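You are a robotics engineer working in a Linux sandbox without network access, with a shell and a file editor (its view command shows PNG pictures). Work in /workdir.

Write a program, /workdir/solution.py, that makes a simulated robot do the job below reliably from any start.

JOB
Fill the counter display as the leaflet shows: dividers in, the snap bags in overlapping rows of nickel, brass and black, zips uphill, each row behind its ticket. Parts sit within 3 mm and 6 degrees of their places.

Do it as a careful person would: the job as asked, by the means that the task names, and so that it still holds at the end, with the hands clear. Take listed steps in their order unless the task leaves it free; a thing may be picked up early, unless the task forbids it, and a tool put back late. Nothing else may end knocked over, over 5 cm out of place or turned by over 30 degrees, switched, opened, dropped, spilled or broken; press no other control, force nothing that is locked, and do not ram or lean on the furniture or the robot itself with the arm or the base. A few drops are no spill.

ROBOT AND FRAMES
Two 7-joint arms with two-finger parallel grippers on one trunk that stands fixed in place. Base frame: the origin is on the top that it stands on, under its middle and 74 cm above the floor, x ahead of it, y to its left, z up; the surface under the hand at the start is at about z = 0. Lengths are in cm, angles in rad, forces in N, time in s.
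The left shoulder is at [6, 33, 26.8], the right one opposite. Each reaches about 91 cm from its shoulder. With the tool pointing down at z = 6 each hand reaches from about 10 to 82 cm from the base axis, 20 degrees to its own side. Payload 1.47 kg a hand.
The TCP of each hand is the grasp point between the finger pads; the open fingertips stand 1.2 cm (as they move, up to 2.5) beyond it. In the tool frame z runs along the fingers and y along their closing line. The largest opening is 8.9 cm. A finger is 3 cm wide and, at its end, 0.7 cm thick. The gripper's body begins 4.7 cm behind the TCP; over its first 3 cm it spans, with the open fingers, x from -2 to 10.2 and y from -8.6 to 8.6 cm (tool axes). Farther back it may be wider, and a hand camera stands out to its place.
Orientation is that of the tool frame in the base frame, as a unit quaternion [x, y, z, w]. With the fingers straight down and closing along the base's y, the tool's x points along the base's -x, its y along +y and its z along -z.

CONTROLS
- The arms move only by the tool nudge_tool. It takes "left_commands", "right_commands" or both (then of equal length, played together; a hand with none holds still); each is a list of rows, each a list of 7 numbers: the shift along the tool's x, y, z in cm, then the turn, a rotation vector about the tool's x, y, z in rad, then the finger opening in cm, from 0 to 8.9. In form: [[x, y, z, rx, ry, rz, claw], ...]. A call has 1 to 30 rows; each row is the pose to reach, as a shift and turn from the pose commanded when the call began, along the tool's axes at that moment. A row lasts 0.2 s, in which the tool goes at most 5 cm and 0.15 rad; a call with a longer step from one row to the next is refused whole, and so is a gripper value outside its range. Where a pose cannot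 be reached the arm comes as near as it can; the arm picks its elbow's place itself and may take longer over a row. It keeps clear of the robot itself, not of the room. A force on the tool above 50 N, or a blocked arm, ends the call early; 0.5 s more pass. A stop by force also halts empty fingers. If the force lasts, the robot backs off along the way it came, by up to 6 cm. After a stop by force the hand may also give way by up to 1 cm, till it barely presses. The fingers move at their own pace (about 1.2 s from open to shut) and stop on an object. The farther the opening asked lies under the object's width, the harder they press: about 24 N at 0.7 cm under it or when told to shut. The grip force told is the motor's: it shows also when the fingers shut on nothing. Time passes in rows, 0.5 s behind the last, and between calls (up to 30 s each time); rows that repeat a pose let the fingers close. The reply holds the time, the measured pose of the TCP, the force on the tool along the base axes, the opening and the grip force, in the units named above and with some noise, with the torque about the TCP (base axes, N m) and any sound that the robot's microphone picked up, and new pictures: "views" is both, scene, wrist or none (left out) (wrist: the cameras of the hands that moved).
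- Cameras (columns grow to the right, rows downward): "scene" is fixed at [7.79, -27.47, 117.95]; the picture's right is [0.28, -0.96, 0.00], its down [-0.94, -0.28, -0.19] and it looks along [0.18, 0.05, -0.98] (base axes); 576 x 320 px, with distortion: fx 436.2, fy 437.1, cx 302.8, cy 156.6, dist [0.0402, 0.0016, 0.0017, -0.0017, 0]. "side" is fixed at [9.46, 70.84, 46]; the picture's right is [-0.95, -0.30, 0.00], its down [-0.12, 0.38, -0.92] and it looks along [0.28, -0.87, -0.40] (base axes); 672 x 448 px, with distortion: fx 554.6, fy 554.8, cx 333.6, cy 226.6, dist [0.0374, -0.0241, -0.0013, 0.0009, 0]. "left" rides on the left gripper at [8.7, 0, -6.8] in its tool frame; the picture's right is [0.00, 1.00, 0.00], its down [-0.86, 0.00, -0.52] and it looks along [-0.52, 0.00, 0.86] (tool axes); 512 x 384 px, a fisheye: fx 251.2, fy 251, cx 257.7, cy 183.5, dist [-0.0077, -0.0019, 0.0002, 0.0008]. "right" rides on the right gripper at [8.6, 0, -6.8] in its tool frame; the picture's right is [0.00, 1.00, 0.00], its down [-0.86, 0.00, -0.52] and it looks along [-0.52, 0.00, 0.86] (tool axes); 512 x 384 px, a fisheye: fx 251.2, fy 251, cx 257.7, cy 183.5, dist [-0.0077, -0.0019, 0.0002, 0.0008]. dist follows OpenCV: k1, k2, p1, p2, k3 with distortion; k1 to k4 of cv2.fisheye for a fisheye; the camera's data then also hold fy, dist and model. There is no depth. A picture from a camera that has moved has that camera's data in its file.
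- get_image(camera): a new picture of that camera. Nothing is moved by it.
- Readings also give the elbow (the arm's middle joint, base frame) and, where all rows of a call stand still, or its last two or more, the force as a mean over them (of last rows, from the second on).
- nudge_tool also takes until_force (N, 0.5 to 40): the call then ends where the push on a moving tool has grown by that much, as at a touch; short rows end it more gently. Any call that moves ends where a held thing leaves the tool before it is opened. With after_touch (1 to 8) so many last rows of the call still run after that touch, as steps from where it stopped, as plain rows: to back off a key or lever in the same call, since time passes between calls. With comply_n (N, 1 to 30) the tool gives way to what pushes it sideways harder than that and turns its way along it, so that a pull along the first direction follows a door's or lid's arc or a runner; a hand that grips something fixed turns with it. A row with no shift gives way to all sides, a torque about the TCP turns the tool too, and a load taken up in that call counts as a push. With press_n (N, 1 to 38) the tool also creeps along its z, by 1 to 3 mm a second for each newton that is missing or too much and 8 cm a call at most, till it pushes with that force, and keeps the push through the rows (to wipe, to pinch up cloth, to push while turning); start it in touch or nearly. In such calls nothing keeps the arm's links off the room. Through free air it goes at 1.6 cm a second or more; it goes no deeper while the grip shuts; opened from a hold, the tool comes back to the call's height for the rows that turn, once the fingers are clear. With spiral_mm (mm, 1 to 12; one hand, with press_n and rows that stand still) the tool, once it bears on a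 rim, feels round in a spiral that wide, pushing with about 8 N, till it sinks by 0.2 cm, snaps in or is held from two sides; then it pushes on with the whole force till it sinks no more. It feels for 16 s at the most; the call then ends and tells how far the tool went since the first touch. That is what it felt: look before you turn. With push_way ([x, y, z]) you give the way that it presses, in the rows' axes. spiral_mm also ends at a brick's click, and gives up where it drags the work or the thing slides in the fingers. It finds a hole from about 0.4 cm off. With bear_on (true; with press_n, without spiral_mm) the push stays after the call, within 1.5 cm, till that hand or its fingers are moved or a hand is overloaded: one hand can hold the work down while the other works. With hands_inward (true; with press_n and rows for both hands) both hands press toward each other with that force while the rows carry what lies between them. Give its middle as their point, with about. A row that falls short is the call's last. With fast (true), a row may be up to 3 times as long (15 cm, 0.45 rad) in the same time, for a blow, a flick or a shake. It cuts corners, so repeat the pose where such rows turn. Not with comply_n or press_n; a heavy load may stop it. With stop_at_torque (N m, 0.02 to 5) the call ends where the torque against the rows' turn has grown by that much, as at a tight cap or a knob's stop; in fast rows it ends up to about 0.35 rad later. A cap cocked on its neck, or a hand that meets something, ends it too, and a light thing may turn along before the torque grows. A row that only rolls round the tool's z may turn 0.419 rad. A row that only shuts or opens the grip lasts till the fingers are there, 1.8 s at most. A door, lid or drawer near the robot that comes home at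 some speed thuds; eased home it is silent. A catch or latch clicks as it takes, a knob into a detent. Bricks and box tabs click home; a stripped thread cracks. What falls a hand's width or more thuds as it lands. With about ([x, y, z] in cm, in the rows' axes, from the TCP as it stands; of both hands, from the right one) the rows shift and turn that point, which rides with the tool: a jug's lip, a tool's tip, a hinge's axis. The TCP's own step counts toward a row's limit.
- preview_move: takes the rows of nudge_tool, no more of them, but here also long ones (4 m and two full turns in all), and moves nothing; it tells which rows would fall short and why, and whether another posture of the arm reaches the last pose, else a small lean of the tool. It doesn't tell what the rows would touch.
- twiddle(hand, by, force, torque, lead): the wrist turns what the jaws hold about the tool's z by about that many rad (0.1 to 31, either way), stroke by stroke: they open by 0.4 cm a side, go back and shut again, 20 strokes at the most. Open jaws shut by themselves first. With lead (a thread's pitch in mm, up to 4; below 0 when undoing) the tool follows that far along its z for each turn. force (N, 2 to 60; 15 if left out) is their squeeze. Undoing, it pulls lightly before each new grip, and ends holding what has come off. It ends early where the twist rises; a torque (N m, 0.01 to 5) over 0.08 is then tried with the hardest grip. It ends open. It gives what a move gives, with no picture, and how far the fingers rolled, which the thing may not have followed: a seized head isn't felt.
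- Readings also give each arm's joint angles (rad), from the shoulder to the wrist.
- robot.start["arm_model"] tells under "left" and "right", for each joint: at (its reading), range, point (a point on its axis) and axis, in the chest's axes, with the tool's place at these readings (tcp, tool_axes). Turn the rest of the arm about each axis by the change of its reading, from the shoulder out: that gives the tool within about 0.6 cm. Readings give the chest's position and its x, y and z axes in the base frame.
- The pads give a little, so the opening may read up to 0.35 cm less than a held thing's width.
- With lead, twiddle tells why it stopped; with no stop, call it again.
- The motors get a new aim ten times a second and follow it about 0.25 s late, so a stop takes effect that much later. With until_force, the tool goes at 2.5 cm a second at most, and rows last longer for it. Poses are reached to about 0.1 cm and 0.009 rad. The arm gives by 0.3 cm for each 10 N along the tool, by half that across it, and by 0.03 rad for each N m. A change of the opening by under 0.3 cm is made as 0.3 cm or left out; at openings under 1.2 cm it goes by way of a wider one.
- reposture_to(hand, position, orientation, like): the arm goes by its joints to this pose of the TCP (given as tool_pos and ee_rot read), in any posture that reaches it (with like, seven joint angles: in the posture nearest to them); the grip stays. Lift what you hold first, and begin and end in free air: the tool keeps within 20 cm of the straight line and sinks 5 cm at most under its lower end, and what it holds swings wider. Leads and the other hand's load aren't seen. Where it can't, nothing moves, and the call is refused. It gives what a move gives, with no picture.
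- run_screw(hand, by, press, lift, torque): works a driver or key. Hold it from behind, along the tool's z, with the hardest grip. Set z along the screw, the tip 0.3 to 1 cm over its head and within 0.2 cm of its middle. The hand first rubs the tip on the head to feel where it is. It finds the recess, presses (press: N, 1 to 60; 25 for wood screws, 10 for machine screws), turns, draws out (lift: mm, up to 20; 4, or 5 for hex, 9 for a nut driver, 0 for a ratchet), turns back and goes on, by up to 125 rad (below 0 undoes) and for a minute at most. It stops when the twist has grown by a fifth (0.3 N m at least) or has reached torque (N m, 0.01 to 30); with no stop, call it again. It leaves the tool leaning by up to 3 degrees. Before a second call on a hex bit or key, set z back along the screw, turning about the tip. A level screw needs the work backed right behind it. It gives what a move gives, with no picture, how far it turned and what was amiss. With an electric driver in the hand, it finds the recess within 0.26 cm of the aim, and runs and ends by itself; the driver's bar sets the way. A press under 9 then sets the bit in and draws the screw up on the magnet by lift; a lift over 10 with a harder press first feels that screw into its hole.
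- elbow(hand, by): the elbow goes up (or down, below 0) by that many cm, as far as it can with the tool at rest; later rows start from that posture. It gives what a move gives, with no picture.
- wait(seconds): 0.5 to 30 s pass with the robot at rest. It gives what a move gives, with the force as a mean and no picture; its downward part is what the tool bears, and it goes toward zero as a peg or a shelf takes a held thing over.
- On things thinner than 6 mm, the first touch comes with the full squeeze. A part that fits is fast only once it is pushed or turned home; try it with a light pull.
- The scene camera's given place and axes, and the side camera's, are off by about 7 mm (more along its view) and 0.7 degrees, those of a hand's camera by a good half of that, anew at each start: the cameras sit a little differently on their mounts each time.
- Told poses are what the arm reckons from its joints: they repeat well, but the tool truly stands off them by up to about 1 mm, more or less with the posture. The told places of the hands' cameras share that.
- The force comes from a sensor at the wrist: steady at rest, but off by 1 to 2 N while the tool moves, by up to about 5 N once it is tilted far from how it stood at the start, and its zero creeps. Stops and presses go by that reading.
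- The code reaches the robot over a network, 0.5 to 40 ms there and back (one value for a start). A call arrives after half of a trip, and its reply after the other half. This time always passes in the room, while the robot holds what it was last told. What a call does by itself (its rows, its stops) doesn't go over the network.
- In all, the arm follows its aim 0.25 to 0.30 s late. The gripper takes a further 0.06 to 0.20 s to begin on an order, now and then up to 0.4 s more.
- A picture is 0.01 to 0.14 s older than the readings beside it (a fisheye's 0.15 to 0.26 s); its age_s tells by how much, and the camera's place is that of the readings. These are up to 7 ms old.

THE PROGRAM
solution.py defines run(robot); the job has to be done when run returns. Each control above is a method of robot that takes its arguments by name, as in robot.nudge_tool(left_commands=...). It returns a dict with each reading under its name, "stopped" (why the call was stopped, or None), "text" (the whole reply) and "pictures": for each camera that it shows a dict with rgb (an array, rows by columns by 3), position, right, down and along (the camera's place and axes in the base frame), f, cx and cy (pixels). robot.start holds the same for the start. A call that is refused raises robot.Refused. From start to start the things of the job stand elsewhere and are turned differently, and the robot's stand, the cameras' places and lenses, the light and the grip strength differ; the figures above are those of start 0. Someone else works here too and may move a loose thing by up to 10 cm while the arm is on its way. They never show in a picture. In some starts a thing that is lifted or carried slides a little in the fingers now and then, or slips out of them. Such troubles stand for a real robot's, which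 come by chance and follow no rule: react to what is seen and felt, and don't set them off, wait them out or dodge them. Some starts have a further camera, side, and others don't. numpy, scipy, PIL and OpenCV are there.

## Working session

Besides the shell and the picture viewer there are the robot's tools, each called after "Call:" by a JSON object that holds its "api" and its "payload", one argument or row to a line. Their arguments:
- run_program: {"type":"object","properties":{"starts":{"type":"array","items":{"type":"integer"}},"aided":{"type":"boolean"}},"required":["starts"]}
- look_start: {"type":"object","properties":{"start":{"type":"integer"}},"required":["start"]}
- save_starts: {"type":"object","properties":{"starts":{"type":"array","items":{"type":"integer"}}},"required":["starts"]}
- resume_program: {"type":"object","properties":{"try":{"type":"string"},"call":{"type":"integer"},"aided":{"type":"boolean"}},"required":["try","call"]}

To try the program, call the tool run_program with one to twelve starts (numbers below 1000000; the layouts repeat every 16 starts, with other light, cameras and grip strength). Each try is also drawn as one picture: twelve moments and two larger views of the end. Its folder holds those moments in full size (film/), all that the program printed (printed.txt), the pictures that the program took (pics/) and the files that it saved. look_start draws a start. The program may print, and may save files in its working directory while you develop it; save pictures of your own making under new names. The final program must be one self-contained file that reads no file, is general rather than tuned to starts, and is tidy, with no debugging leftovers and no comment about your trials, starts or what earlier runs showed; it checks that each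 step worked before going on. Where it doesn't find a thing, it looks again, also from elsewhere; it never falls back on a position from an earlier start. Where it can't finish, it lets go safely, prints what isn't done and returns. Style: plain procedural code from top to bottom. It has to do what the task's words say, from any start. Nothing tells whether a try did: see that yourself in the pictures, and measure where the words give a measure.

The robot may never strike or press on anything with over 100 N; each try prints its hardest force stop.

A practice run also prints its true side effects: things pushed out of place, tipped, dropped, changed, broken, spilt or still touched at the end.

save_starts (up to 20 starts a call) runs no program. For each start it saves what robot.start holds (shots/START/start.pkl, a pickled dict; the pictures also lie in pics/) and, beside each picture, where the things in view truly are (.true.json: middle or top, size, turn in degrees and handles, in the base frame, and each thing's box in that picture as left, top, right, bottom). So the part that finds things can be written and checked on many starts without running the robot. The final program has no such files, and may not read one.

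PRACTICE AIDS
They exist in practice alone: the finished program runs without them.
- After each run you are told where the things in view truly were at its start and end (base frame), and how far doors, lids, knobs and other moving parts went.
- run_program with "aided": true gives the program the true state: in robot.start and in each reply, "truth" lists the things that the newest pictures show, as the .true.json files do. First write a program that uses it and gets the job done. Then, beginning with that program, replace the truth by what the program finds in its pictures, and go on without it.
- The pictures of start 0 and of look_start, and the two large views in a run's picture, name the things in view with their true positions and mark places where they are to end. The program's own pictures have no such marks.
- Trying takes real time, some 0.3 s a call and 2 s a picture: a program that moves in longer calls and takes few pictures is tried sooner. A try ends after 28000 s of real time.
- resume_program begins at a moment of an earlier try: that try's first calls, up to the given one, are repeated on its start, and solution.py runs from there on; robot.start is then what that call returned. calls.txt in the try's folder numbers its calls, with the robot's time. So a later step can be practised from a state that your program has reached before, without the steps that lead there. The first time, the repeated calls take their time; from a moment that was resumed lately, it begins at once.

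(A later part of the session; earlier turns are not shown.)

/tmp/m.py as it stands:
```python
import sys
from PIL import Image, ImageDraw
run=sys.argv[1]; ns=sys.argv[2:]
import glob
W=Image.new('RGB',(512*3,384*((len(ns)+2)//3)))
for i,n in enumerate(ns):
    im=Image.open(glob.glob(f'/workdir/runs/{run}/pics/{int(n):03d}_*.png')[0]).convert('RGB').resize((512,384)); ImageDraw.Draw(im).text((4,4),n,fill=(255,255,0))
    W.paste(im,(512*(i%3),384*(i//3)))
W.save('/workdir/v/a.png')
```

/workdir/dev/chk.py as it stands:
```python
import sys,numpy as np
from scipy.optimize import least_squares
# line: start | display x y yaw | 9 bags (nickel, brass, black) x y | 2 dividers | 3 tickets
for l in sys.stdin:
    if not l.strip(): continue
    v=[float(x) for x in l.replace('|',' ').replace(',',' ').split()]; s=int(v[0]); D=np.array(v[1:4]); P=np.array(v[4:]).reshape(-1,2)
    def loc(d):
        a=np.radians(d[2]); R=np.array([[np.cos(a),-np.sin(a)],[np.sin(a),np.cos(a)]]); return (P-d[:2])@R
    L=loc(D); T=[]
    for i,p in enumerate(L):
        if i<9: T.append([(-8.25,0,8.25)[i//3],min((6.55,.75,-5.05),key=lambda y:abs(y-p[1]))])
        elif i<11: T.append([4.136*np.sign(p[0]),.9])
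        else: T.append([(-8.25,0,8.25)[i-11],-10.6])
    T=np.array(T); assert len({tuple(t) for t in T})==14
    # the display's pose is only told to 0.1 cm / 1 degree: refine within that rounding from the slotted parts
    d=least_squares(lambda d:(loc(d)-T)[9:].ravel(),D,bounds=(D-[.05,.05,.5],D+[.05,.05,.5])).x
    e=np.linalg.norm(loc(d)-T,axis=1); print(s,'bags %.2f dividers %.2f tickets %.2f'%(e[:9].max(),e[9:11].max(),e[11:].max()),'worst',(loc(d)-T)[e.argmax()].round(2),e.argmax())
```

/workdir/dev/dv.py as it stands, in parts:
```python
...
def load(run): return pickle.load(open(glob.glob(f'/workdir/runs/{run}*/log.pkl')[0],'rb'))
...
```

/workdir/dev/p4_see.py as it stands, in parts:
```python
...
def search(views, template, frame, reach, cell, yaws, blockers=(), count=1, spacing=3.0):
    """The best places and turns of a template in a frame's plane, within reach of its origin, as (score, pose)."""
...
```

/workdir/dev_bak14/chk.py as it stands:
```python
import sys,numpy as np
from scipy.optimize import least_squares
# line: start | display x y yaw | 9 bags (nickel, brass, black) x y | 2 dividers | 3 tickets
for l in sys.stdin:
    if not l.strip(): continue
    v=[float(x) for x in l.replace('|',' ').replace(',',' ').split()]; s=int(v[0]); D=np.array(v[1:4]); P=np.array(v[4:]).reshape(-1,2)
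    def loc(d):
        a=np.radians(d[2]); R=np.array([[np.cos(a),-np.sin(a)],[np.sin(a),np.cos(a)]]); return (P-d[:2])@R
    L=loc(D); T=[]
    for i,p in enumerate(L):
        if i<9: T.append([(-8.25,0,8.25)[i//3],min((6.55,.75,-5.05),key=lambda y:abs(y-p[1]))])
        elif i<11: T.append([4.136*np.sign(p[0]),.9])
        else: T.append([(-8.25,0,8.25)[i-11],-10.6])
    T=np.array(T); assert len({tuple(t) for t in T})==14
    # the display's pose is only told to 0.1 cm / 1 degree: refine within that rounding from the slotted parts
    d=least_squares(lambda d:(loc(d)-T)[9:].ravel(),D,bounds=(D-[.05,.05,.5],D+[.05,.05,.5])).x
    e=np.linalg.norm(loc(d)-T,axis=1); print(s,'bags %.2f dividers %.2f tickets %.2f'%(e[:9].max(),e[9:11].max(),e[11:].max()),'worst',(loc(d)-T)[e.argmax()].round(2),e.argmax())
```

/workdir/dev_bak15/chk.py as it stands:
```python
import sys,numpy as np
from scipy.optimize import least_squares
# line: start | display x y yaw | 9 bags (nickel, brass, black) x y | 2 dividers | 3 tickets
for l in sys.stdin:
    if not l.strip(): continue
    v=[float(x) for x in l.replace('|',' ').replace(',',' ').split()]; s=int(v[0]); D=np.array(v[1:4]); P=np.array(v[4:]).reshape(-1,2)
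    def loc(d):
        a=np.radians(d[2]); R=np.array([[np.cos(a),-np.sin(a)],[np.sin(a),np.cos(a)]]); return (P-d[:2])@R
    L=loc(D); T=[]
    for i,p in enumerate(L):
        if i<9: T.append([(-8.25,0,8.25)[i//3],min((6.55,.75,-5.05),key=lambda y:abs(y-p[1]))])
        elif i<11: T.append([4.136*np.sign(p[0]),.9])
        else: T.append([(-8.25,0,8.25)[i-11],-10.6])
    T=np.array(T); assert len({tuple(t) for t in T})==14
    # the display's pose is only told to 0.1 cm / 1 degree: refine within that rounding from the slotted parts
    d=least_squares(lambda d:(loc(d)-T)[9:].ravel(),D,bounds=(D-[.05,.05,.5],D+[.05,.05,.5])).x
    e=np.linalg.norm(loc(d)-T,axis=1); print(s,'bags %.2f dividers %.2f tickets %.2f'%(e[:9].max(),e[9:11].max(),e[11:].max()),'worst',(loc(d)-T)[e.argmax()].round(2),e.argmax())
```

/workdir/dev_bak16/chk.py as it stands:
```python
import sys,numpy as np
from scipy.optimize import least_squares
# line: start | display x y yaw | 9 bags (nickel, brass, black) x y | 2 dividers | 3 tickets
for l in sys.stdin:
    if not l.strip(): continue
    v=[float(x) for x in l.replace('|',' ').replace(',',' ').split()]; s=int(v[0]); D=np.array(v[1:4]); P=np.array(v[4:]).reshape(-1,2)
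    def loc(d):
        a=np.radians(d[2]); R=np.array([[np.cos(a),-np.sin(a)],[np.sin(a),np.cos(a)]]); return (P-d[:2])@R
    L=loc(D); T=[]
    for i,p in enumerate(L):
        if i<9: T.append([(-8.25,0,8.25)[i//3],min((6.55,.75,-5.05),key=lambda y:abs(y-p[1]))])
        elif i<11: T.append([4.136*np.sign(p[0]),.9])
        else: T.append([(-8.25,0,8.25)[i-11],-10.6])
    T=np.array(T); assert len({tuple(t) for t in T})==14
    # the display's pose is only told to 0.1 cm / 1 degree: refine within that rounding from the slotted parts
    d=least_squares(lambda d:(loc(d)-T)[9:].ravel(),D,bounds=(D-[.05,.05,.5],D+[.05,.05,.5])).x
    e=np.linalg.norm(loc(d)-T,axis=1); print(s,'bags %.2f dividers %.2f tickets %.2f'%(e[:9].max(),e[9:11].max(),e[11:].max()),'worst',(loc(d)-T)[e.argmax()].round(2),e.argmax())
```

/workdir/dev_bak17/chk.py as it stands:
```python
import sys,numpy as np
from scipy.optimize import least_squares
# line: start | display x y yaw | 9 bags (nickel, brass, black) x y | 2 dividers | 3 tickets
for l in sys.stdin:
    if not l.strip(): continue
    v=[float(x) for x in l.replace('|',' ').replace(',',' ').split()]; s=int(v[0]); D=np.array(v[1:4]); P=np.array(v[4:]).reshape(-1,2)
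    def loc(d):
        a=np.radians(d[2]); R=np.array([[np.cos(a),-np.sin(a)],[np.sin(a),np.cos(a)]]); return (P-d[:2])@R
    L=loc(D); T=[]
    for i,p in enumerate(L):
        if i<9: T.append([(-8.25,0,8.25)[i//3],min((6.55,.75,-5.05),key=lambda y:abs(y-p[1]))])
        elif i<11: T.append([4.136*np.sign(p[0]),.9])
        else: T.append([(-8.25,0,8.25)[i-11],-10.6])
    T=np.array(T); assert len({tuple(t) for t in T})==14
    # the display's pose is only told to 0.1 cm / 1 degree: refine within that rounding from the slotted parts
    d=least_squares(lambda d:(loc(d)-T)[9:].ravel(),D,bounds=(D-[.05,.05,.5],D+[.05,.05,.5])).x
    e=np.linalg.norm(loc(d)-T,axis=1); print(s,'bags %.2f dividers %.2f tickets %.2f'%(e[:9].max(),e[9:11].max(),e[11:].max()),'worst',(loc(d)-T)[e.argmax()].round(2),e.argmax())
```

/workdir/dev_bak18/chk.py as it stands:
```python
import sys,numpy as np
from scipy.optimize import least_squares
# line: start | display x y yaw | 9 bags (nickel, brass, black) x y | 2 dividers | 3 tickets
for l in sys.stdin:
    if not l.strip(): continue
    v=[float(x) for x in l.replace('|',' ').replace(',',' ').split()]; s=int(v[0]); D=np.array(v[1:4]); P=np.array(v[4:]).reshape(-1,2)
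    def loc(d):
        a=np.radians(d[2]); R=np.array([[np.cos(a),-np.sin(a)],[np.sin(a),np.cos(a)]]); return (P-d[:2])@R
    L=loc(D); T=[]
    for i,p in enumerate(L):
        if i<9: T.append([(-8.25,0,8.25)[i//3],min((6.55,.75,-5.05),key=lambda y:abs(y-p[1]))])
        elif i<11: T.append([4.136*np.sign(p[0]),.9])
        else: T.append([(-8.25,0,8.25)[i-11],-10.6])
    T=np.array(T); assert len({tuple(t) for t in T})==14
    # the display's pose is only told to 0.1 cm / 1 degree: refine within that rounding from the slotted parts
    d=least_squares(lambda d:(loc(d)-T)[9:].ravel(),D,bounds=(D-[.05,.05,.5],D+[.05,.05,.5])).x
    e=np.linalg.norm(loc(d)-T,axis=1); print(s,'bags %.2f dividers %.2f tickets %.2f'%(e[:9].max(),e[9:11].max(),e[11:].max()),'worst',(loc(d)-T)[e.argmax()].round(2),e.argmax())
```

```bash
cd /workdir; python dev/chk.py <<'E'
261 33.0 -19.9 -89|33.7 -11.5 39.5 -11.6 27.9 -11.7 33.8 -19.8 39.6 -19.8 27.9 -20.0 33.8 -28.0 39.6 -27.9 28.0 -28.2|33.9 -24.0 33.9 -15.8|22.4 -11.7 22.5 -20.0 22.6 -28.2
262 32.9 -18.0 -89|27.8 -9.8 39.3 -9.8 33.6 -9.7 33.6 -18.0 39.4 -18.0 27.8 -18.1 33.7 -26.3 39.5 -26.2 27.9 -26.5|33.9 -22.2 33.8 -13.9|22.3 -10.0 22.4 -18.2 22.5 -26.3
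263 31.4 -18.7 -82|31.0 -10.6 36.7 -9.7 25.2 -11.3 32.1 -18.6 37.9 -17.9 26.4 -19.5 33.2 -26.8 39.0 -25.9 27.5 -27.6|31.8 -14.6 32.9 -22.7|19.8 -12.0 21.0 -20.2 22.1 -28.4
265 33.8 -19.4 -88|34.2 -11.1 40.0 -10.9 28.4 -11.3 28.8 -19.5 40.3 -19.1 34.5 -19.3 34.9 -27.5 40.7 -27.3 29.1 -27.8|34.9 -23.4 34.6 -15.3|23.0 -11.6 23.3 -19.7 23.6 -27.9
269 26.7 -21.3 -94|28.1 -13.1 33.8 -13.7 22.3 -12.7 27.4 -21.4 33.2 -21.9 21.7 -20.9 21.0 -29.0 32.6 -30.1 26.8 -29.6|27.2 -25.5 27.9 -17.4|16.8 -12.3 16.2 -20.5 15.6 -28.7
270 29.9 -20.6 -86|30.1 -12.3 35.9 -11.9 24.3 -12.7 36.5 -20.0 30.7 -20.5 24.9 -20.9 31.3 -28.7 37.1 -28.3 25.5 -29.1|30.6 -16.4 31.2 -24.6|18.9 -13.1 19.5 -21.4 20.1 -29.5
273 35.3 -19.8 17|27.4 -21.5 25.6 -16.0 29.1 -27.0 35.1 -19.0 33.4 -13.5 36.9 -24.6 43.0 -16.6 41.3 -11.1 44.8 -22.1|39.0 -17.7 31.2 -20.2|30.7 -32.3 38.5 -29.8 46.3 -27.3
274 35.9 -18.2 -172|43.4 -12.0 45.0 -23.5 44.2 -17.8 36.0 -19.0 36.9 -24.7 35.2 -13.2 27.9 -20.2 28.7 -25.9 27.0 -14.4|32.0 -19.7 40.1 -18.6|42.6 -6.7 34.5 -7.8 26.4 -9.0
280 36.7 -20.9 -91|37.6 -12.6 43.4 -12.7 31.8 -12.4 37.4 -20.9 43.2 -21.0 31.7 -21.2 37.3 -29.0 43.1 -29.2 31.5 -28.9|37.5 -25.0 37.7 -16.8|26.3 -12.4 26.2 -20.6 26.1 -28.9
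288 28.6 -20.0 -80|27.9 -11.7 33.5 -10.6 22.1 -12.8 29.3 -19.8 35.0 -18.8 23.6 -20.8 30.8 -27.9 36.5 -26.7 25.1 -29.0|28.8 -15.8 30.2 -23.9|16.8 -13.8 18.2 -21.8 19.8 -29.9
291 27.8 55.5 -99|29.9 63.6 35.6 62.7 24.1 64.3 34.3 54.5 28.6 55.4 22.8 56.3 27.3 47.3 33.0 46.4 21.5 48.1|28.0 51.3 29.4 59.4|18.7 65.3 17.4 57.1 16.2 49.0
E
python - <<'E'
import glob,json,os,numpy as np
for s in (267,280):
    print('==',s)
    fs=sorted(glob.glob(f'/workdir/runs/062_start{s}/pics/*.json'),key=lambda f:int(os.path.basename(f).split('_')[0]))
    out=[]
    for f in fs:
        p=json.load(open(f)); b=os.path.basename(f)
        out.append('%s%s(%.0f,%.0f,%.0f)'%(b.split('_')[0],b.split('_')[1][0],*p['position']))
    print(' '.join(out))
E
```

```text
261 bags 0.19 dividers 0.09 tickets 0.08 worst [-0.18 -0.07] 7
262 bags 0.17 dividers 0.02 tickets 0.13 worst [ 0.14 -0.1 ] 8
263 bags 0.14 dividers 0.08 tickets 0.05 worst [-0.13 -0.05] 7
265 bags 0.11 dividers 0.10 tickets 0.11 worst [-0.01 -0.11] 2
269 bags 0.18 dividers 0.11 tickets 0.10 worst [-0.17 -0.05] 6
270 bags 0.08 dividers 0.07 tickets 0.14 worst [0.07 0.12] 12
273 bags 0.16 dividers 0.10 tickets 0.12 worst [ 0.16 -0.03] 0
274 bags 0.11 dividers 0.08 tickets 0.14 worst [-0.07  0.12] 13
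280 bags 0.44 dividers 0.07 tickets 0.10 worst [0.44 0.01] 5
288 bags 0.24 dividers 0.07 tickets 0.14 worst [-0.24 -0.02] 7
291 bags 0.13 dividers 0.10 tickets 0.11 worst [ 0.13 -0.03] 2
== 267
000l(30,-7,39) 000s(15,-14,119) 000s(-38,-143,52) 000r(10,-71,39) 003s(15,-14,119) 008r(27,-19,43) 012r(31,8,44) 015r(33,-48,44) 019r(30,-13,26) 022r(19,-17,26) 026r(31,-28,26) 029r(35,-23,26) 033r(47,-49,23) 039r(48,-41,19) 049r(20,-17,20) 052r(20,-17,18) 072r(50,-50,23) 077r(52,-42,20) 086r(41,-54,25) 089r(47,-60,25) 093r(60,-55,25) 096r(55,-41,25) 107r(40,-54,25) 111r(46,-59,25) 114r(59,-54,25) 118r(54,-40,25) 125l(30,-12,26) 129l(20,-24,26) 132l(26,-28,26) 135l(35,-22,26) 166l(38,-23,18) 169l(38,-23,16) 190r(36,7,20) 197r(32,7,20) 207r(24,-12,19) 213r(24,-12,20) 216r(30,-1,20) 221r(25,-2,20) 231r(25,-21,19) 238r(25,-20,20) 241r(42,18,20) 247r(51,23,15) 257r(41,-27,21) 263r(41,-27,22) 267r(13,-2,20) 273r(22,0,15) 283r(34,-11,21) 289r(33,-11,22) 292r(19,17,20) 302l(23,12,19) 323l(17,-21,17) 329l(17,-21,18) 336r(22,7,20) 342r(16,7,20) 353r(20,-29,19) 359r(20,-29,20) 362r(16,-58,20) 368r(10,-59,20) 377r(12,-13,19) 383r(12,-13,20) 387r(23,-40,20) 393r(18,-39,20) 402r(13,-22,19) 409r(13,-22,20) 413r(13,-48,20) 419r(13,-49,21) 425r(13,-48,20) 428r(11,-44,20) 439r(10,-50,20) 446r(11,-50,21) 473r(17,-29,22) 479r(18,-29,23) 498r(48,-41,18) 503r(36,-42,22) 511r(15,-23,23) 514r(15,-23,20) 523r(15,-24,19) 526r(15,-24,22) 544r(6,-16,25) 549r(20,-30,25) 552r(25,-24,25) 564r(12,-11,25) 609r(1,-12,25) 613r(15,-26,25) 633r(20,-20,25) 643r(7,-7,25) 658r(1,-13,25) 662r(15,-26,25) 665r(20,-21,25) 670r(7,-7,25) 679r(1,-13,25) 686r(7,-19,25) 690r(20,-5,25) 693r(15,0,25) 705r(8,-2,25) 708r(22,-12,25) 711r(28,-6,25) 714r(22,7,25) 727r(47,16,25) 731r(57,1,25) 735r(67,12,25) 739r(53,21,25) 743r(47,-38,18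) 747r(49,14,18) 751r(36,21,25) 755r(45,15,25) 762l(36,30,25) 766l(49,16,25) 769l(55,22,25) 775r(24,-47,18) 778r(25,-44,25) 781r(31,-50,25) 784r(44,-44,25) 787r(39,-31,25) 791r(49,14,18) 796r(36,22,25) 800r(45,15,25) 806l(36,21,25) 809l(41,16,25) 812l(55,22,25) 818r(47,16,25) 822r(57,1,25) 827r(67,12,25) 831r(53,21,25) 838l(61,24,18) 844r(33,-0,25) 847r(46,-14,25) 850r(52,-9,25) 853r(46,5,25) 856r(46,8,18) 859r(18,-17,25) 862r(31,-30,25) 866r(37,-25,25) 869r(31,-11,25) 872r(39,-15,18) 875r(26,-20,34) 878r(30,7,34) 881r(50,14,18) 885r(36,22,25) 889r(46,16,25) 895l(37,30,25) 899l(50,17,25) 902l(56,22,25) 909r(37,16,18) 913r(20,22,25) 917r(34,16,25) 920r(39,22,25) 923r(32,-48,34) 926r(36,-53,18) 929r(39,-56,25) 932r(45,-62,25) 935r(58,-57,25) 938r(53,-43,25) 941r(58,-53,18) 944r(36,-58,25) 947r(41,-63,25) 950r(55,-58,25) 953r(49,-44,25) 957r(14,15,34) 960r(36,15,18) 964r(20,22,25) 968r(33,16,25) 971r(39,22,25) 974r(36,13,18) 978r(26,22,25) 982r(40,16,25) 985r(45,22,25) 988r(14,-56,34) 991r(24,-56,18) 994r(26,-57,25) 997r(32,-62,25) 1000r(45,-57,25) 1003r(40,-43,25) 1007r(45,-55,34) 1010r(46,-34,18) 1013r(26,-45,25) 1016r(32,-51,25) 1019r(45,-46,25) 1022r(40,-32,25) 1025r(19,-17,25) 1028r(32,-31,25) 1031r(38,-26,25) 1034r(32,-12,25) 1037r(45,8,34) 1040r(18,18,18) 1043r(19,22,25) 1047r(32,16,25) 1050r(38,22,25) 1053r(48,14,18) 1057r(35,22,25) 1062r(45,16,25) 1068l(35,22,25) 1071l(41,16,25) 1074l(54,22,25) 1079r(11,-20,34) 1082r(24,-15,27)
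== 280
000l(37,-6,29) 000s(8,-13,117) 000s(8,-120,46) 000r(-2,-73,39) 003s(8,-13,117) 008r(38,-19,43) 012r(40,8,44) 015r(42,-48,44) 019r(40,-14,26) 022r(29,-18,26) 027r(40,-28,26) 030r(44,-24,26) 034r(47,-51,23) 040r(50,-44,20) 050r(30,-17,20) 053r(30,-17,18) 073r(43,-50,23) 079r(40,-57,19) 089r(46,-25,20) 092r(46,-25,18) 111r(40,8,20) 119r(35,7,20) 129r(34,-12,19) 136r(34,-12,20) 140r(37,-3,20) 145r(32,-3,20) 155r(34,-21,19) 162r(34,-21,20) 165r(43,19,20) 171r(38,22,20) 181r(34,-29,19) 188r(34,-29,20) 191r(18,-2,20) 196r(12,-2,20) 206r(28,-12,19) 213r(28,-12,20) 216r(14,18,20) 221r(9,16,20) 231r(28,-21,19) 238r(28,-21,20) 241r(25,10,20) 248r(20,11,20) 257r(28,-29,19) 264r(28,-29,20) 267r(18,-57,20) 272r(11,-57,19) 282r(21,-12,17) 289r(21,-12,18) 292r(17,-31,20) 308r(18,-31,20) 318r(17,-31,21) 327r(26,-20,23) 349r(19,-31,30) 353r(30,-30,19) 357r(17,-31,20) 369r(17,-30,21) 379r(26,-20,22) 404r(19,-30,30) 408r(30,-30,19) 413r(17,-31,20) 443r(17,-30,20) 451r(17,-30,21) 461r(26,-20,22) 481r(19,-30,30) 485r(30,-30,19) 488r(17,-31,20) 517r(17,-30,21) 527r(26,-20,22) 534r(26,-20,25) 537r(24,-48,20) 544r(18,-45,19) 555r(21,-29,17) 561r(21,-29,18) 580r(46,-44,18) 585r(33,-29,17) 593r(25,-9,17) 596r(25,-9,13) 613r(46,-36,18) 616r(46,-44,18) 621r(34,-50,22) 629r(24,-31,23) 632r(24,-31,19) 649r(21,-51,18) 652r(24,-52,25) 655r(30,-58,25) 658r(43,-52,25) 661r(38,-38,25) 664r(45,-52,18) 669r(34,-47,19) 678r(25,-4,19) 681r(25,-4,15)
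```

View /workdir/runs/062_start267/film.png

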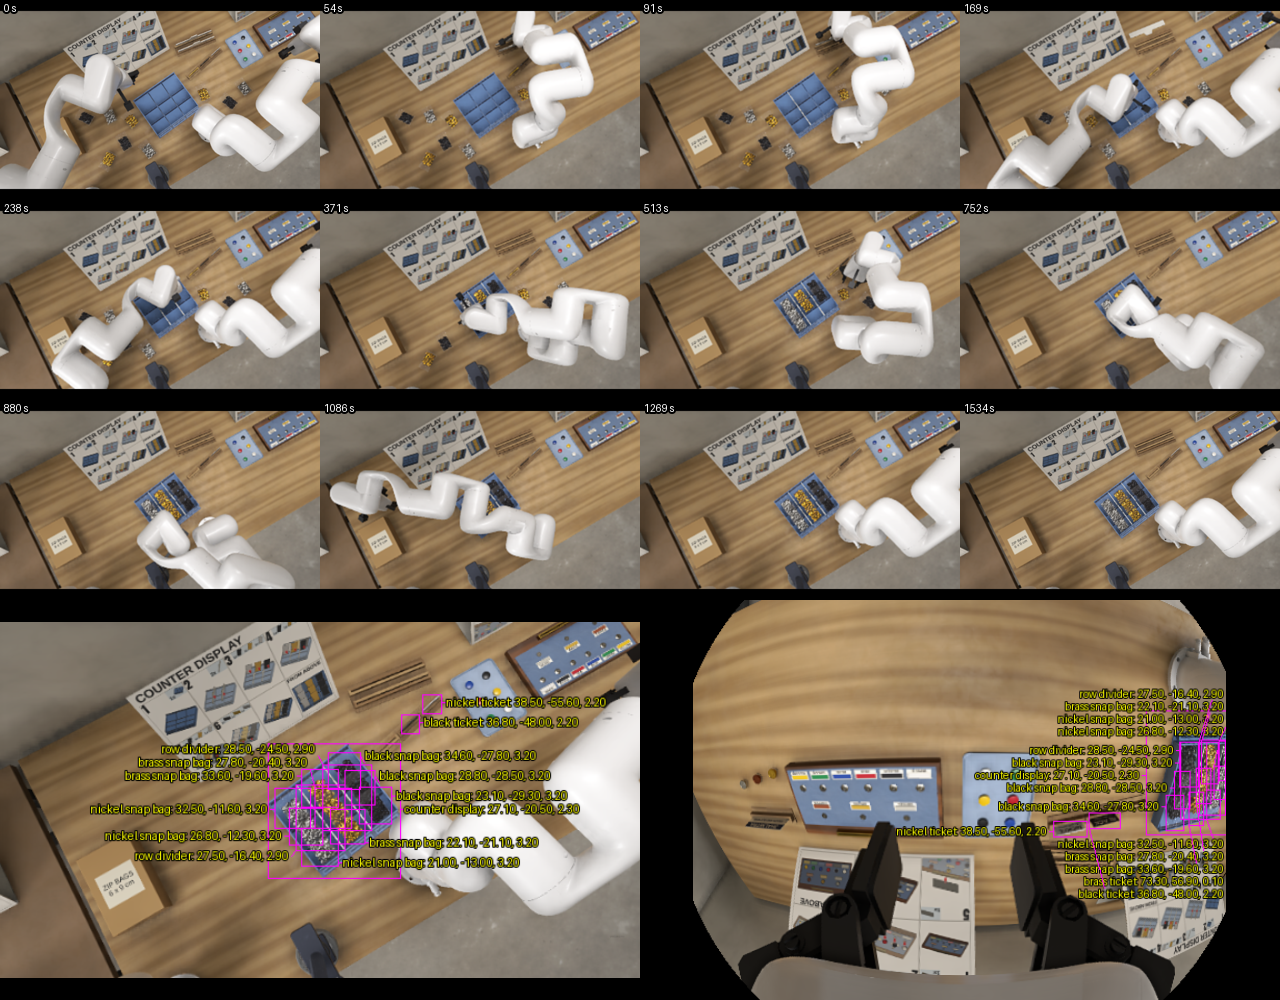

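```bash
cd /workdir; python /tmp/m.py 062_start267 526 544 549 609 613 633 679 705 714; cp v/a.png v/b.png; python /tmp/m.py 062_start280 318 327 349 369 379 517 527 534 561; awk '$1>=455 && $1<=690 {printf "%s %s %s;",$1,$2,substr($4,1,5)}' runs/062_start267/calls.txt; echo; awk '$1>=262 && $1<=330 {printf "%s %s %s;",$1,$2,substr($4,1,5)}' runs/062_start280/calls.txt
```

```text
455 690.7 get_i;456 692.7 nudge;457 694.4 nudge;458 695.3 nudge;459 712.5 nudge;460 714.5 nudge;461 715.2 nudge;462 716.2 wait;463 716.2 get_i;464 717.6 nudge;465 718.6 wait;466 718.6 get_i;467 722.3 nudge;468 723.2 nudge;469 724.8 nudge;470 725.7 nudge;471 730.4 nudge;472 731.3 nudge;473 732.6 nudge;474 732.6 previ;475 733.8 nudge;476 734.8 nudge;477 737.1 nudge;478 738.2 nudge;479 739.0 nudge;480 741.0 nudge;481 742.1 nudge;482 746.0 repos;483 747.0 wait;484 747.0 get_i;485 749.2 repos;486 751.6 repos;487 752.6 wait;488 752.6 get_i;489 754.2 repos;490 755.2 wait;491 755.2 get_i;492 758.0 repos;493 759.8 repos;494 759.9 previ;495 761.8 nudge;496 761.8 previ;497 763.4 nudge;498 764.4 wait;499 764.4 get_i;500 772.6 repos;501 775.0 nudge;502 781.4 repos;503 782.8 repos;504 784.6 repos;505 784.6 previ;506 786.0 repos;507 788.3 repos;508 789.7 repos;509 791.1 repos;510 792.6 repos;511 794.8 repos;512 794.8 previ;513 796.6 repos;514 799.5 repos;515 799.5 previ;516 804.3 nudge;517 805.3 nudge;518 811.1 nudge;519 812.8 nudge;520 813.6 nudge;521 817.1 repos;522 819.5 repos;523 821.9 repos;524 823.5 repos;525 824.7 repos;526 824.7 previ;527 826.8 nudge;528 827.8 wait;529 827.8 get_i;530 830.1 repos;531 832.0 repos;532 833.0 wait;533 833.0 get_i;534 834.2 repos;535 834.2 previ;536 835.1 nudge;537 835.1 previ;538 836.1 nudge;539 836.1 previ;540 837.0 nudge;541 837.0 previ;542 837.8 nudge;543 838.8 wait;544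 838.8 get_i;545 840.7 repos;546 840.7 previ;547 842.4 nudge;548 843.5 repos;549 846.3 repos;550 847.3 wait;551 847.3 get_i;552 852.6 repos;553 852.6 previ;554 857.9 nudge;555 858.8 nudge;556 859.8 nudge;557 861.5 nudge;558 861.6 previ;559 863.7 nudge;560 863.7 previ;561 865.5 nudge;562 866.5 wait;563 866.5 get_i;564 869.5 repos;565 870.7 repos;566 871.7 wait;567 871.7 get_i;568 873.4 repos;569 874.4 wait;570 874.4 get_i;571 877.7 repos;572 880.0 repos;573 881.0 wait;574 881.0 get_i;575 886.2 repos;576 886.2 previ;577 891.3 nudge;578 892.3 nudge;579 897.6 nudge;580 899.4 nudge;581 900.8 repos;582 901.8 wait;583 901.8 get_i;584 903.0 repos;585 903.0 previ;586 905.0 nudge;587 906.0 wait;588 906.0 get_i;589 908.4 repos;590 910.9 repos;591 911.9 wait;592 911.9 get_i;593 913.5 repos;594 914.5 wait;595 914.5 get_i;596 920.9 repos;597 921.7 repos;598 921.7 previ;599 926.5 nudge;600 927.5 nudge;601 934.0 nudge;602 935.4 nudge;603 937.2 nudge;604 940.9 repos;605 941.9 wait;606 941.9 get_i;607 947.4 repos;608 948.4 wait;609 948.4 get_i;610 950.1 repos;611 951.1 wait;612 951.1 get_i;613 953.5 repos;614 954.5 wait;615 954.5 get_i;616 961.0 nudge;617 964.4 repos;618 964.4 previ;619 969.0 nudge;620 970.0 nudge;621 971.7 nudge;622 972.9 nudge;623 974.0 nudge;624 978.0 repos;625 980.9 repos;626 981.9 wait;627 981.9 get_i;628 986.9 repos;629 988.4 repos;630 989.4 wait;631 989.4 get_i;632 992.0 repos;633 992.9 repos;634 993.9 wait;635 993.9 get_i;636 995.6 repos;637 997.8 repos;638 998.8 wait;639 998.8 get_i;640 1002.7 repos;641 1005.1 repos;642 1006.1 wait;643 1006.1 get_i;644 1008.8 repos;645 1010.7 repos;646 1011.7 wait;647 1011.7 get_i;648 1015.6 repos;649 1018.6 repos;650 1019.6 wait;651 1019.6 get_i;652 1021.6 repos;653 1027.1 repos;654 1028.1 wait;655 1028.1 get_i;656 1030.0 repos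;657 1033.5 repos;658 1036.1 repos;659 1037.1 repos;660 1038.1 wait;661 1038.2 get_i;662 1040.1 repos;663 1044.2 repos;664 1045.2 wait;665 1045.2 get_i;666 1046.8 repos;667 1047.8 wait;668 1047.8 get_i;669 1051.6 repos;670 1054.8 repos;671 1056.0 repos;672 1057.8 repos;673 1058.8 wait;674 1058.8 get_i;675 1061.2 repos;676 1062.2 wait;677 1062.2 get_i;678 1063.9 repos;679 1064.9 wait;680 1064.9 get_i;681 1067.4 repos;682 1068.4 wait;683 1068.4 get_i;684 1070.8 repos;685 1071.8 wait;686 1071.8 get_i;687 1077.7 repos;688 1080.0 repos;689 1081.0 wait;690 1081.0 get_i;
262 346.4 previ;263 349.2 repos;264 352.2 repos;265 353.3 wait;266 353.3 get_i;267 354.5 nudge;268 357.4 repos;269 361.6 repos;270 361.6 previ;271 363.9 nudge;272 364.0 previ;273 365.0 wait;274 365.0 get_i;275 369.5 nudge;276 370.6 nudge;277 372.0 nudge;278 373.4 nudge;279 374.5 nudge;280 376.1 repos;281 376.1 previ;282 377.2 wait;283 377.2 get_i;284 378.7 nudge;285 380.6 nudge;286 381.6 nudge;287 382.6 nudge;288 383.7 repos;289 383.8 previ;290 385.7 nudge;291 387.4 nudge;292 388.6 nudge;293 391.4 nudge;294 392.5 nudge;295 393.4 nudge;296 395.5 nudge;297 395.7 previ;298 396.8 repos;299 402.2 repos;300 403.2 wait;301 403.2 get_i;302 407.1 repos;303 408.1 wait;304 408.1 get_i;305 414.8 repos;306 415.8 repos;307 416.8 wait;308 416.9 get_i;309 418.2 nudge;310 421.4 repos;311 422.7 repos;312 423.8 repos;313 423.8 previ;314 425.3 nudge;315 425.4 previ;316 426.4 wait;317 426.4 get_i;318 430.9 nudge;319 432.8 nudge;320 433.9 nudge;321 435.3 nudge;322 436.4 nudge;323 438.0 repos;324 438.0 previ;325 439.1 wait;326 439.1 get_i;327 440.4 nudge;328 442.2 nudge;329 443.3 nudge;330 444.0 nudge;
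```

View /workdir/v/b.png

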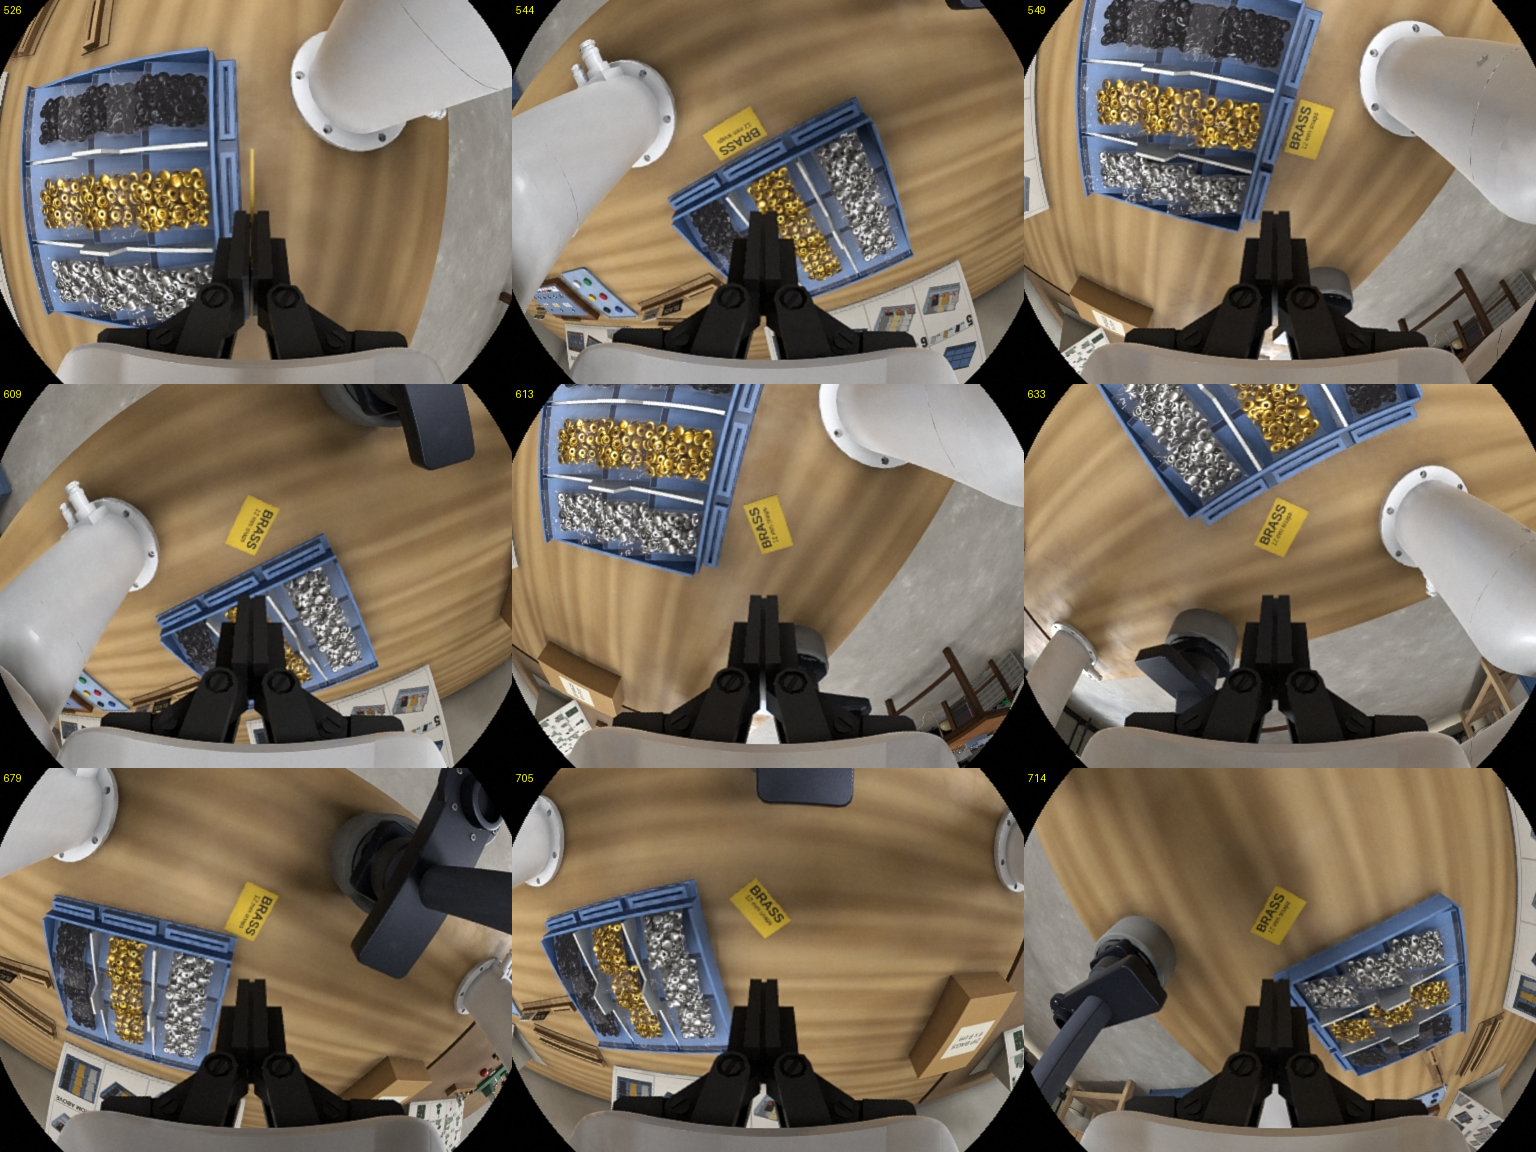

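View /workdir/v/a.png

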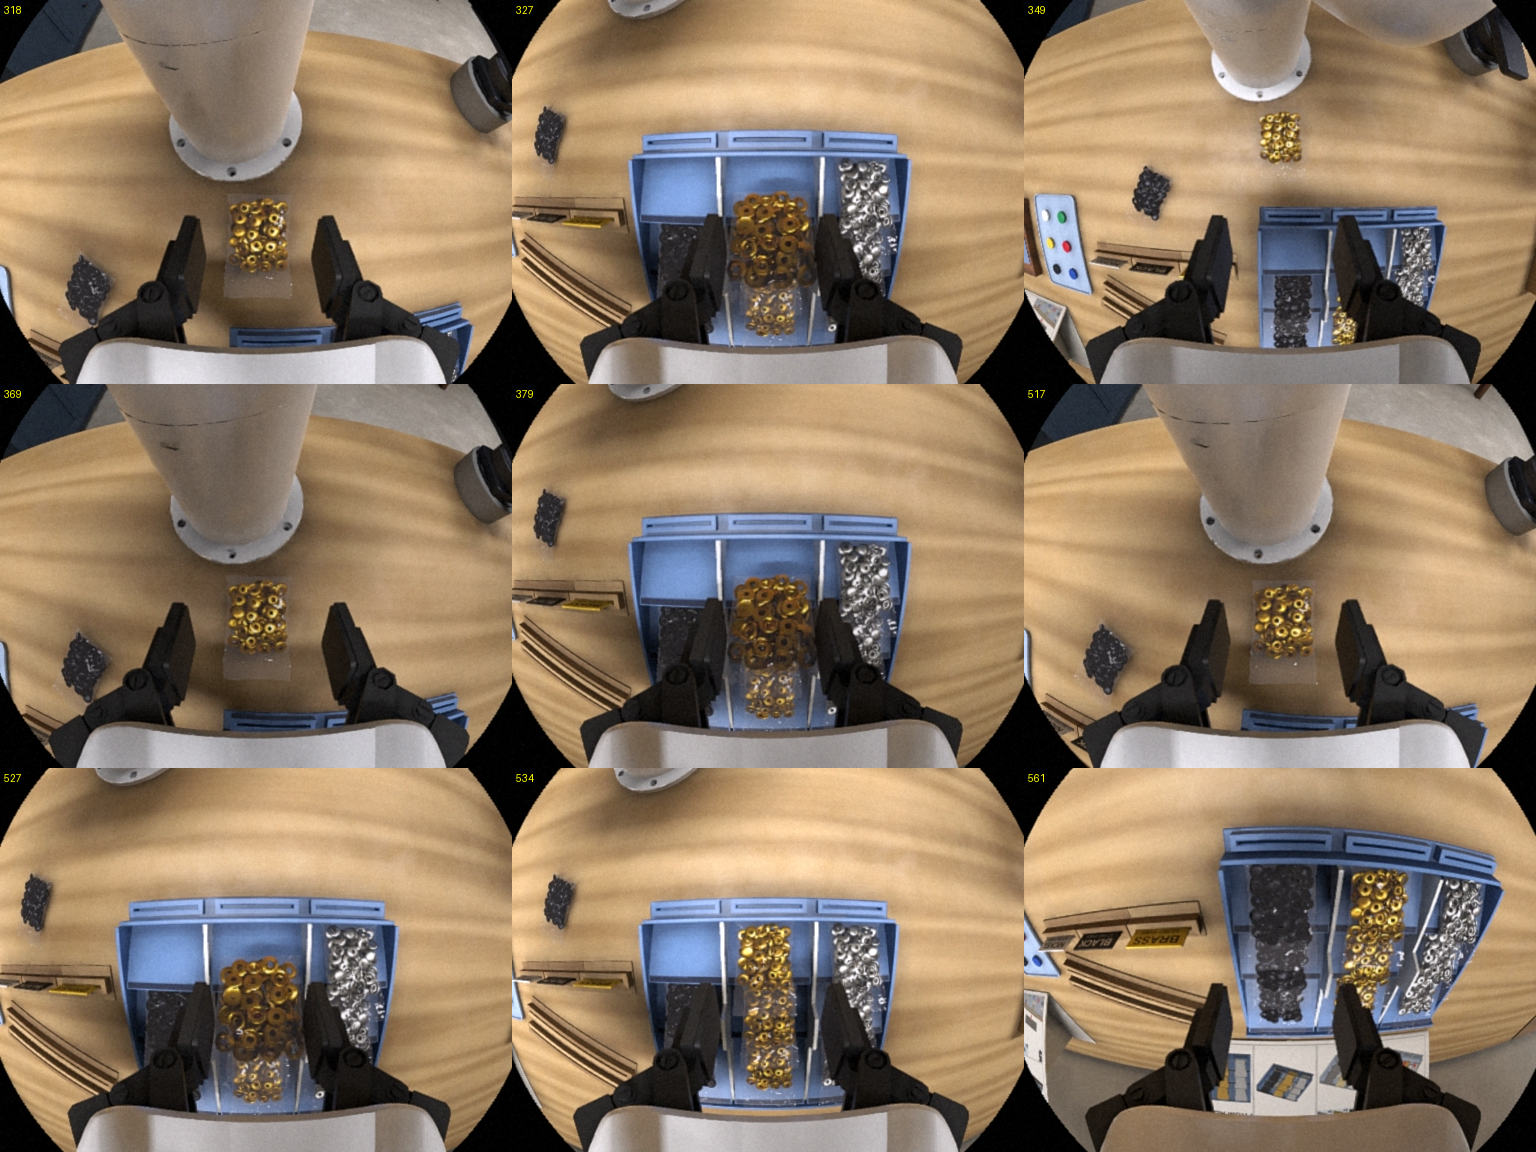

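```bash
cd /workdir; sed -n 218,237p dev/p5_job.py; sed -n '/^def bag(/,/^def /p' dev/p4_see.py; grep -n "^def fit_pile" -A10 dev/p*.py;  grep -n "^def grip_on" -A10 dev/p*.py
```

```text
def choose(st, part, source, targets, hands=None):
    """The easiest way to take a part to one of the targets, as (hand, grip, postures at the source, target)."""
    best, least = None, np.inf
    ways = [(penalty + 3 * (hand != st['main']), hand, grip)
            for hand in hands or st['hands'] for penalty, grip in part['grips']]
    for penalty, hand, grip in sorted(ways, key=lambda w: w[0]):
        if penalty > least:
            break
        picks = reach_for(st, hand, chain(source, grip), part['open'][0], part['camera floor'])
        for extra, target in targets:
            if not picks or penalty + picks[0][0] + extra > least:
                continue
            puts = reach_for(st, hand, chain(chain(st['display'], target), grip), part['release'], 5.3)
            for pick, put in ((a, b) for a in picks for b in puts):
                cost = penalty + extra + pick[0] + put[0] + effort(pick[1], put[1]) + sway(st, hand, pick[1], put[1])
                if cost < least:
                    best, least = (hand, grip, [(p[0] + 3 * (p is not pick), p[1]) for p in picks], target), cost
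    return best


def bag(finish, tier=0):
    """Beside the dividers' tabs, the fingers must lean toward the bag's foot for the knuckles to stay clear."""
    colour = COLOUR[finish]
    leans = (0.19, 0.36, 0.52) if tier else (0.19, 0.36, 0.52, 0.75, 0)
    pinches = [(abs(y) + 2 * abs(skew), grip_on(side * np.pi / 2 + skew, 0, (0, y, -0.7), fingertip(4.8)))
               for side in (1, -1) for y in (0, -1.3, 1.3) for skew in (0, -0.3, 0.3)]
    rings = [(outline(2.3 + d, 2.93 + d, 0, 0.6), colour, -0.5 * np.sign(d)) for d in (-0.7, -0.2, 0.2, 0.6)]
    return {'name': finish + ' bag', 'kind': 'bag', 'finish': finish, 'tier': tier,
            'fallen': {'pattern': pattern(*rings), 'span': 4.8, 'give': 0.75, 'squeeze': 1.0, 'pinches': pinches},
            'pattern': pattern((PILE_INSIDE, colour, 1), (PILE_AROUND, colour, -1)),
            'yaws': degrees(0, 170, 10), 'look': (18, -0.45, (0.8, 1.57, 2.35)),
            'grips': [(12 * (lean - 0.19) ** 2, grip_on(side * np.pi / 2, -side * lean, (0, 0, 0.25), 2.3))
                      for side in (1, -1) for lean in leans],
            'open': (6.8, 5.7), 'shut': 4.15, 'widths': (4.35, 5.4), 'release': 5.4, 'camera floor': 6.2,
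            'lead': 1.0, 'aside': 0, 'seen from above': X, 'points': corners((-2.6, 2.6), (-3.3, 1, 5.5), (0, 1.8)),
            'solids': [solid(corners((-2.6, 2.6), (-3.3, 3.6), (-0.1, 1.8)))]}


def shine(views, pose, inside, around, percentile):
dev/p4_see.py:470:def fit_pile(view, part, rough, reach, swing_degrees):
dev/p4_see.py-471-    """A pile's exact pose near a rough one, as (score, pose)."""
dev/p4_see.py-472-    yaws = degrees(-swing_degrees, swing_degrees, 1.0)
dev/p4_see.py-473-    return search([view], PILE_RIM[COLOUR[part['finish']]], rough, reach, 0.05, yaws)[0]
dev/p4_see.py-474-
dev/p4_see.py-475-
dev/p4_see.py:320:def grip_on(heading, pitch, tip, reach=2.35):
dev/p4_see.py-321-    """The tool's pose in a part's frame, from the lowest point of the fingertips."""
dev/p4_see.py-322-    rot = tool_down(heading, pitch)
dev/p4_see.py-323-    return np.array(tip, float) + 1.5 * abs(np.sin(pitch)) * Z - reach * rot[:, 2], rot
dev/p4_see.py-324-
dev/p4_see.py-325-
dev/p4_see.py-326-def fallen_plate(rim, colour, layer, sign):
dev/p4_see.py-327-    """The looks of a plate's face, in a frame with y toward its top edge and z out of that face."""
dev/p4_see.py-328-    starts = np.c_[rim, np.zeros(len(rim))]
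dev/p4_see.py-329-    ways = np.roll(starts, -1, 0) - starts
dev/p4_see.py-330-    edges = np.vstack([edge(start + 0.05 * way, start + 0.95 * way, sign * np.cross(Z, way) / length, layer,
```

```bash
cd /workdir; python - <<'E'
import glob,re,numpy as np
num=r'-?\d+\.?\d*(?:e-?\d+)?'
rows=[];mis=[]
for f in sorted(glob.glob('runs/04[2-57]_start*/printed.txt')+glob.glob('runs/05[23456]_start*/printed.txt')):
    L=open(f).read().split('\n'); cur=None
    for i,l in enumerate(L):
        m=re.search(r'(\w+) bag at \[.*?\] plan (\w+) \[(.*?)\]',l)
        if m:
            z=[float(x) for x in m.group(3).split()]; cur=dict(run=f.split('/')[1],fin=m.group(1),lean=round(float(np.arcsin(min(1,abs(z[1])))),2),short=[],grip=False,res=None); rows.append(cur)
        elif cur and cur['res'] is None:
            if 'gripped' in l: cur['grip']=True
            m=re.search(r'lower short ('+num+')',l)
            if m and cur['grip']: cur['short'].append(float(m.group(1)))
            if 'SETBACK' in l: cur['res']=l.split('SETBACK')[1].strip()[:25]
            m=re.search(r'misfit ('+num+r') \[(.*?)\] ('+num+')',l)
            if m: cur['mis']=[float(x) for x in m.group(2).split()]+[float(m.group(3)),float(m.group(1))]
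            if 'TRUE' in l and 'held' not in l: cur['res']='ok'; cur['true']=l.split('TRUE')[1]
print(len(rows))
for lean in sorted({r['lean'] for r in rows}):
    R=[r for r in rows if r['lean']==lean]; print(lean,len(R),'ok',sum(r['res']=='ok' for r in R),'blocked',sum('something' in (r['res'] or '') for r in R),'stopped short',sum(bool(r['short']) for r in R))
for r in rows:
    if r['lean']>0.6 or (r['short'] and max(r['short'])>0.6): print(r['run'],r['fin'],r['lean'],r['short'],r['res'],r.get('mis'),r.get('true'))
M=np.array([r['mis'] for r in rows if r['res']=='ok' and 'mis' in r]); print(len(M),'x sd',M[:,0].std(),np.sort(np.abs(M[:,0]))[-12:])
for r in rows:
    if r['res']=='ok' and 'mis' in r and abs(r['mis'][0])>0.24: print(r['run'],r['fin'],r['mis'],r['true'])
E
```

```text
0
Traceback (most recent call last):
  File "<stdin>", line 23, in <module>
IndexError: too many indices for array: array is 1-dimensional, but 2 were indexed
```

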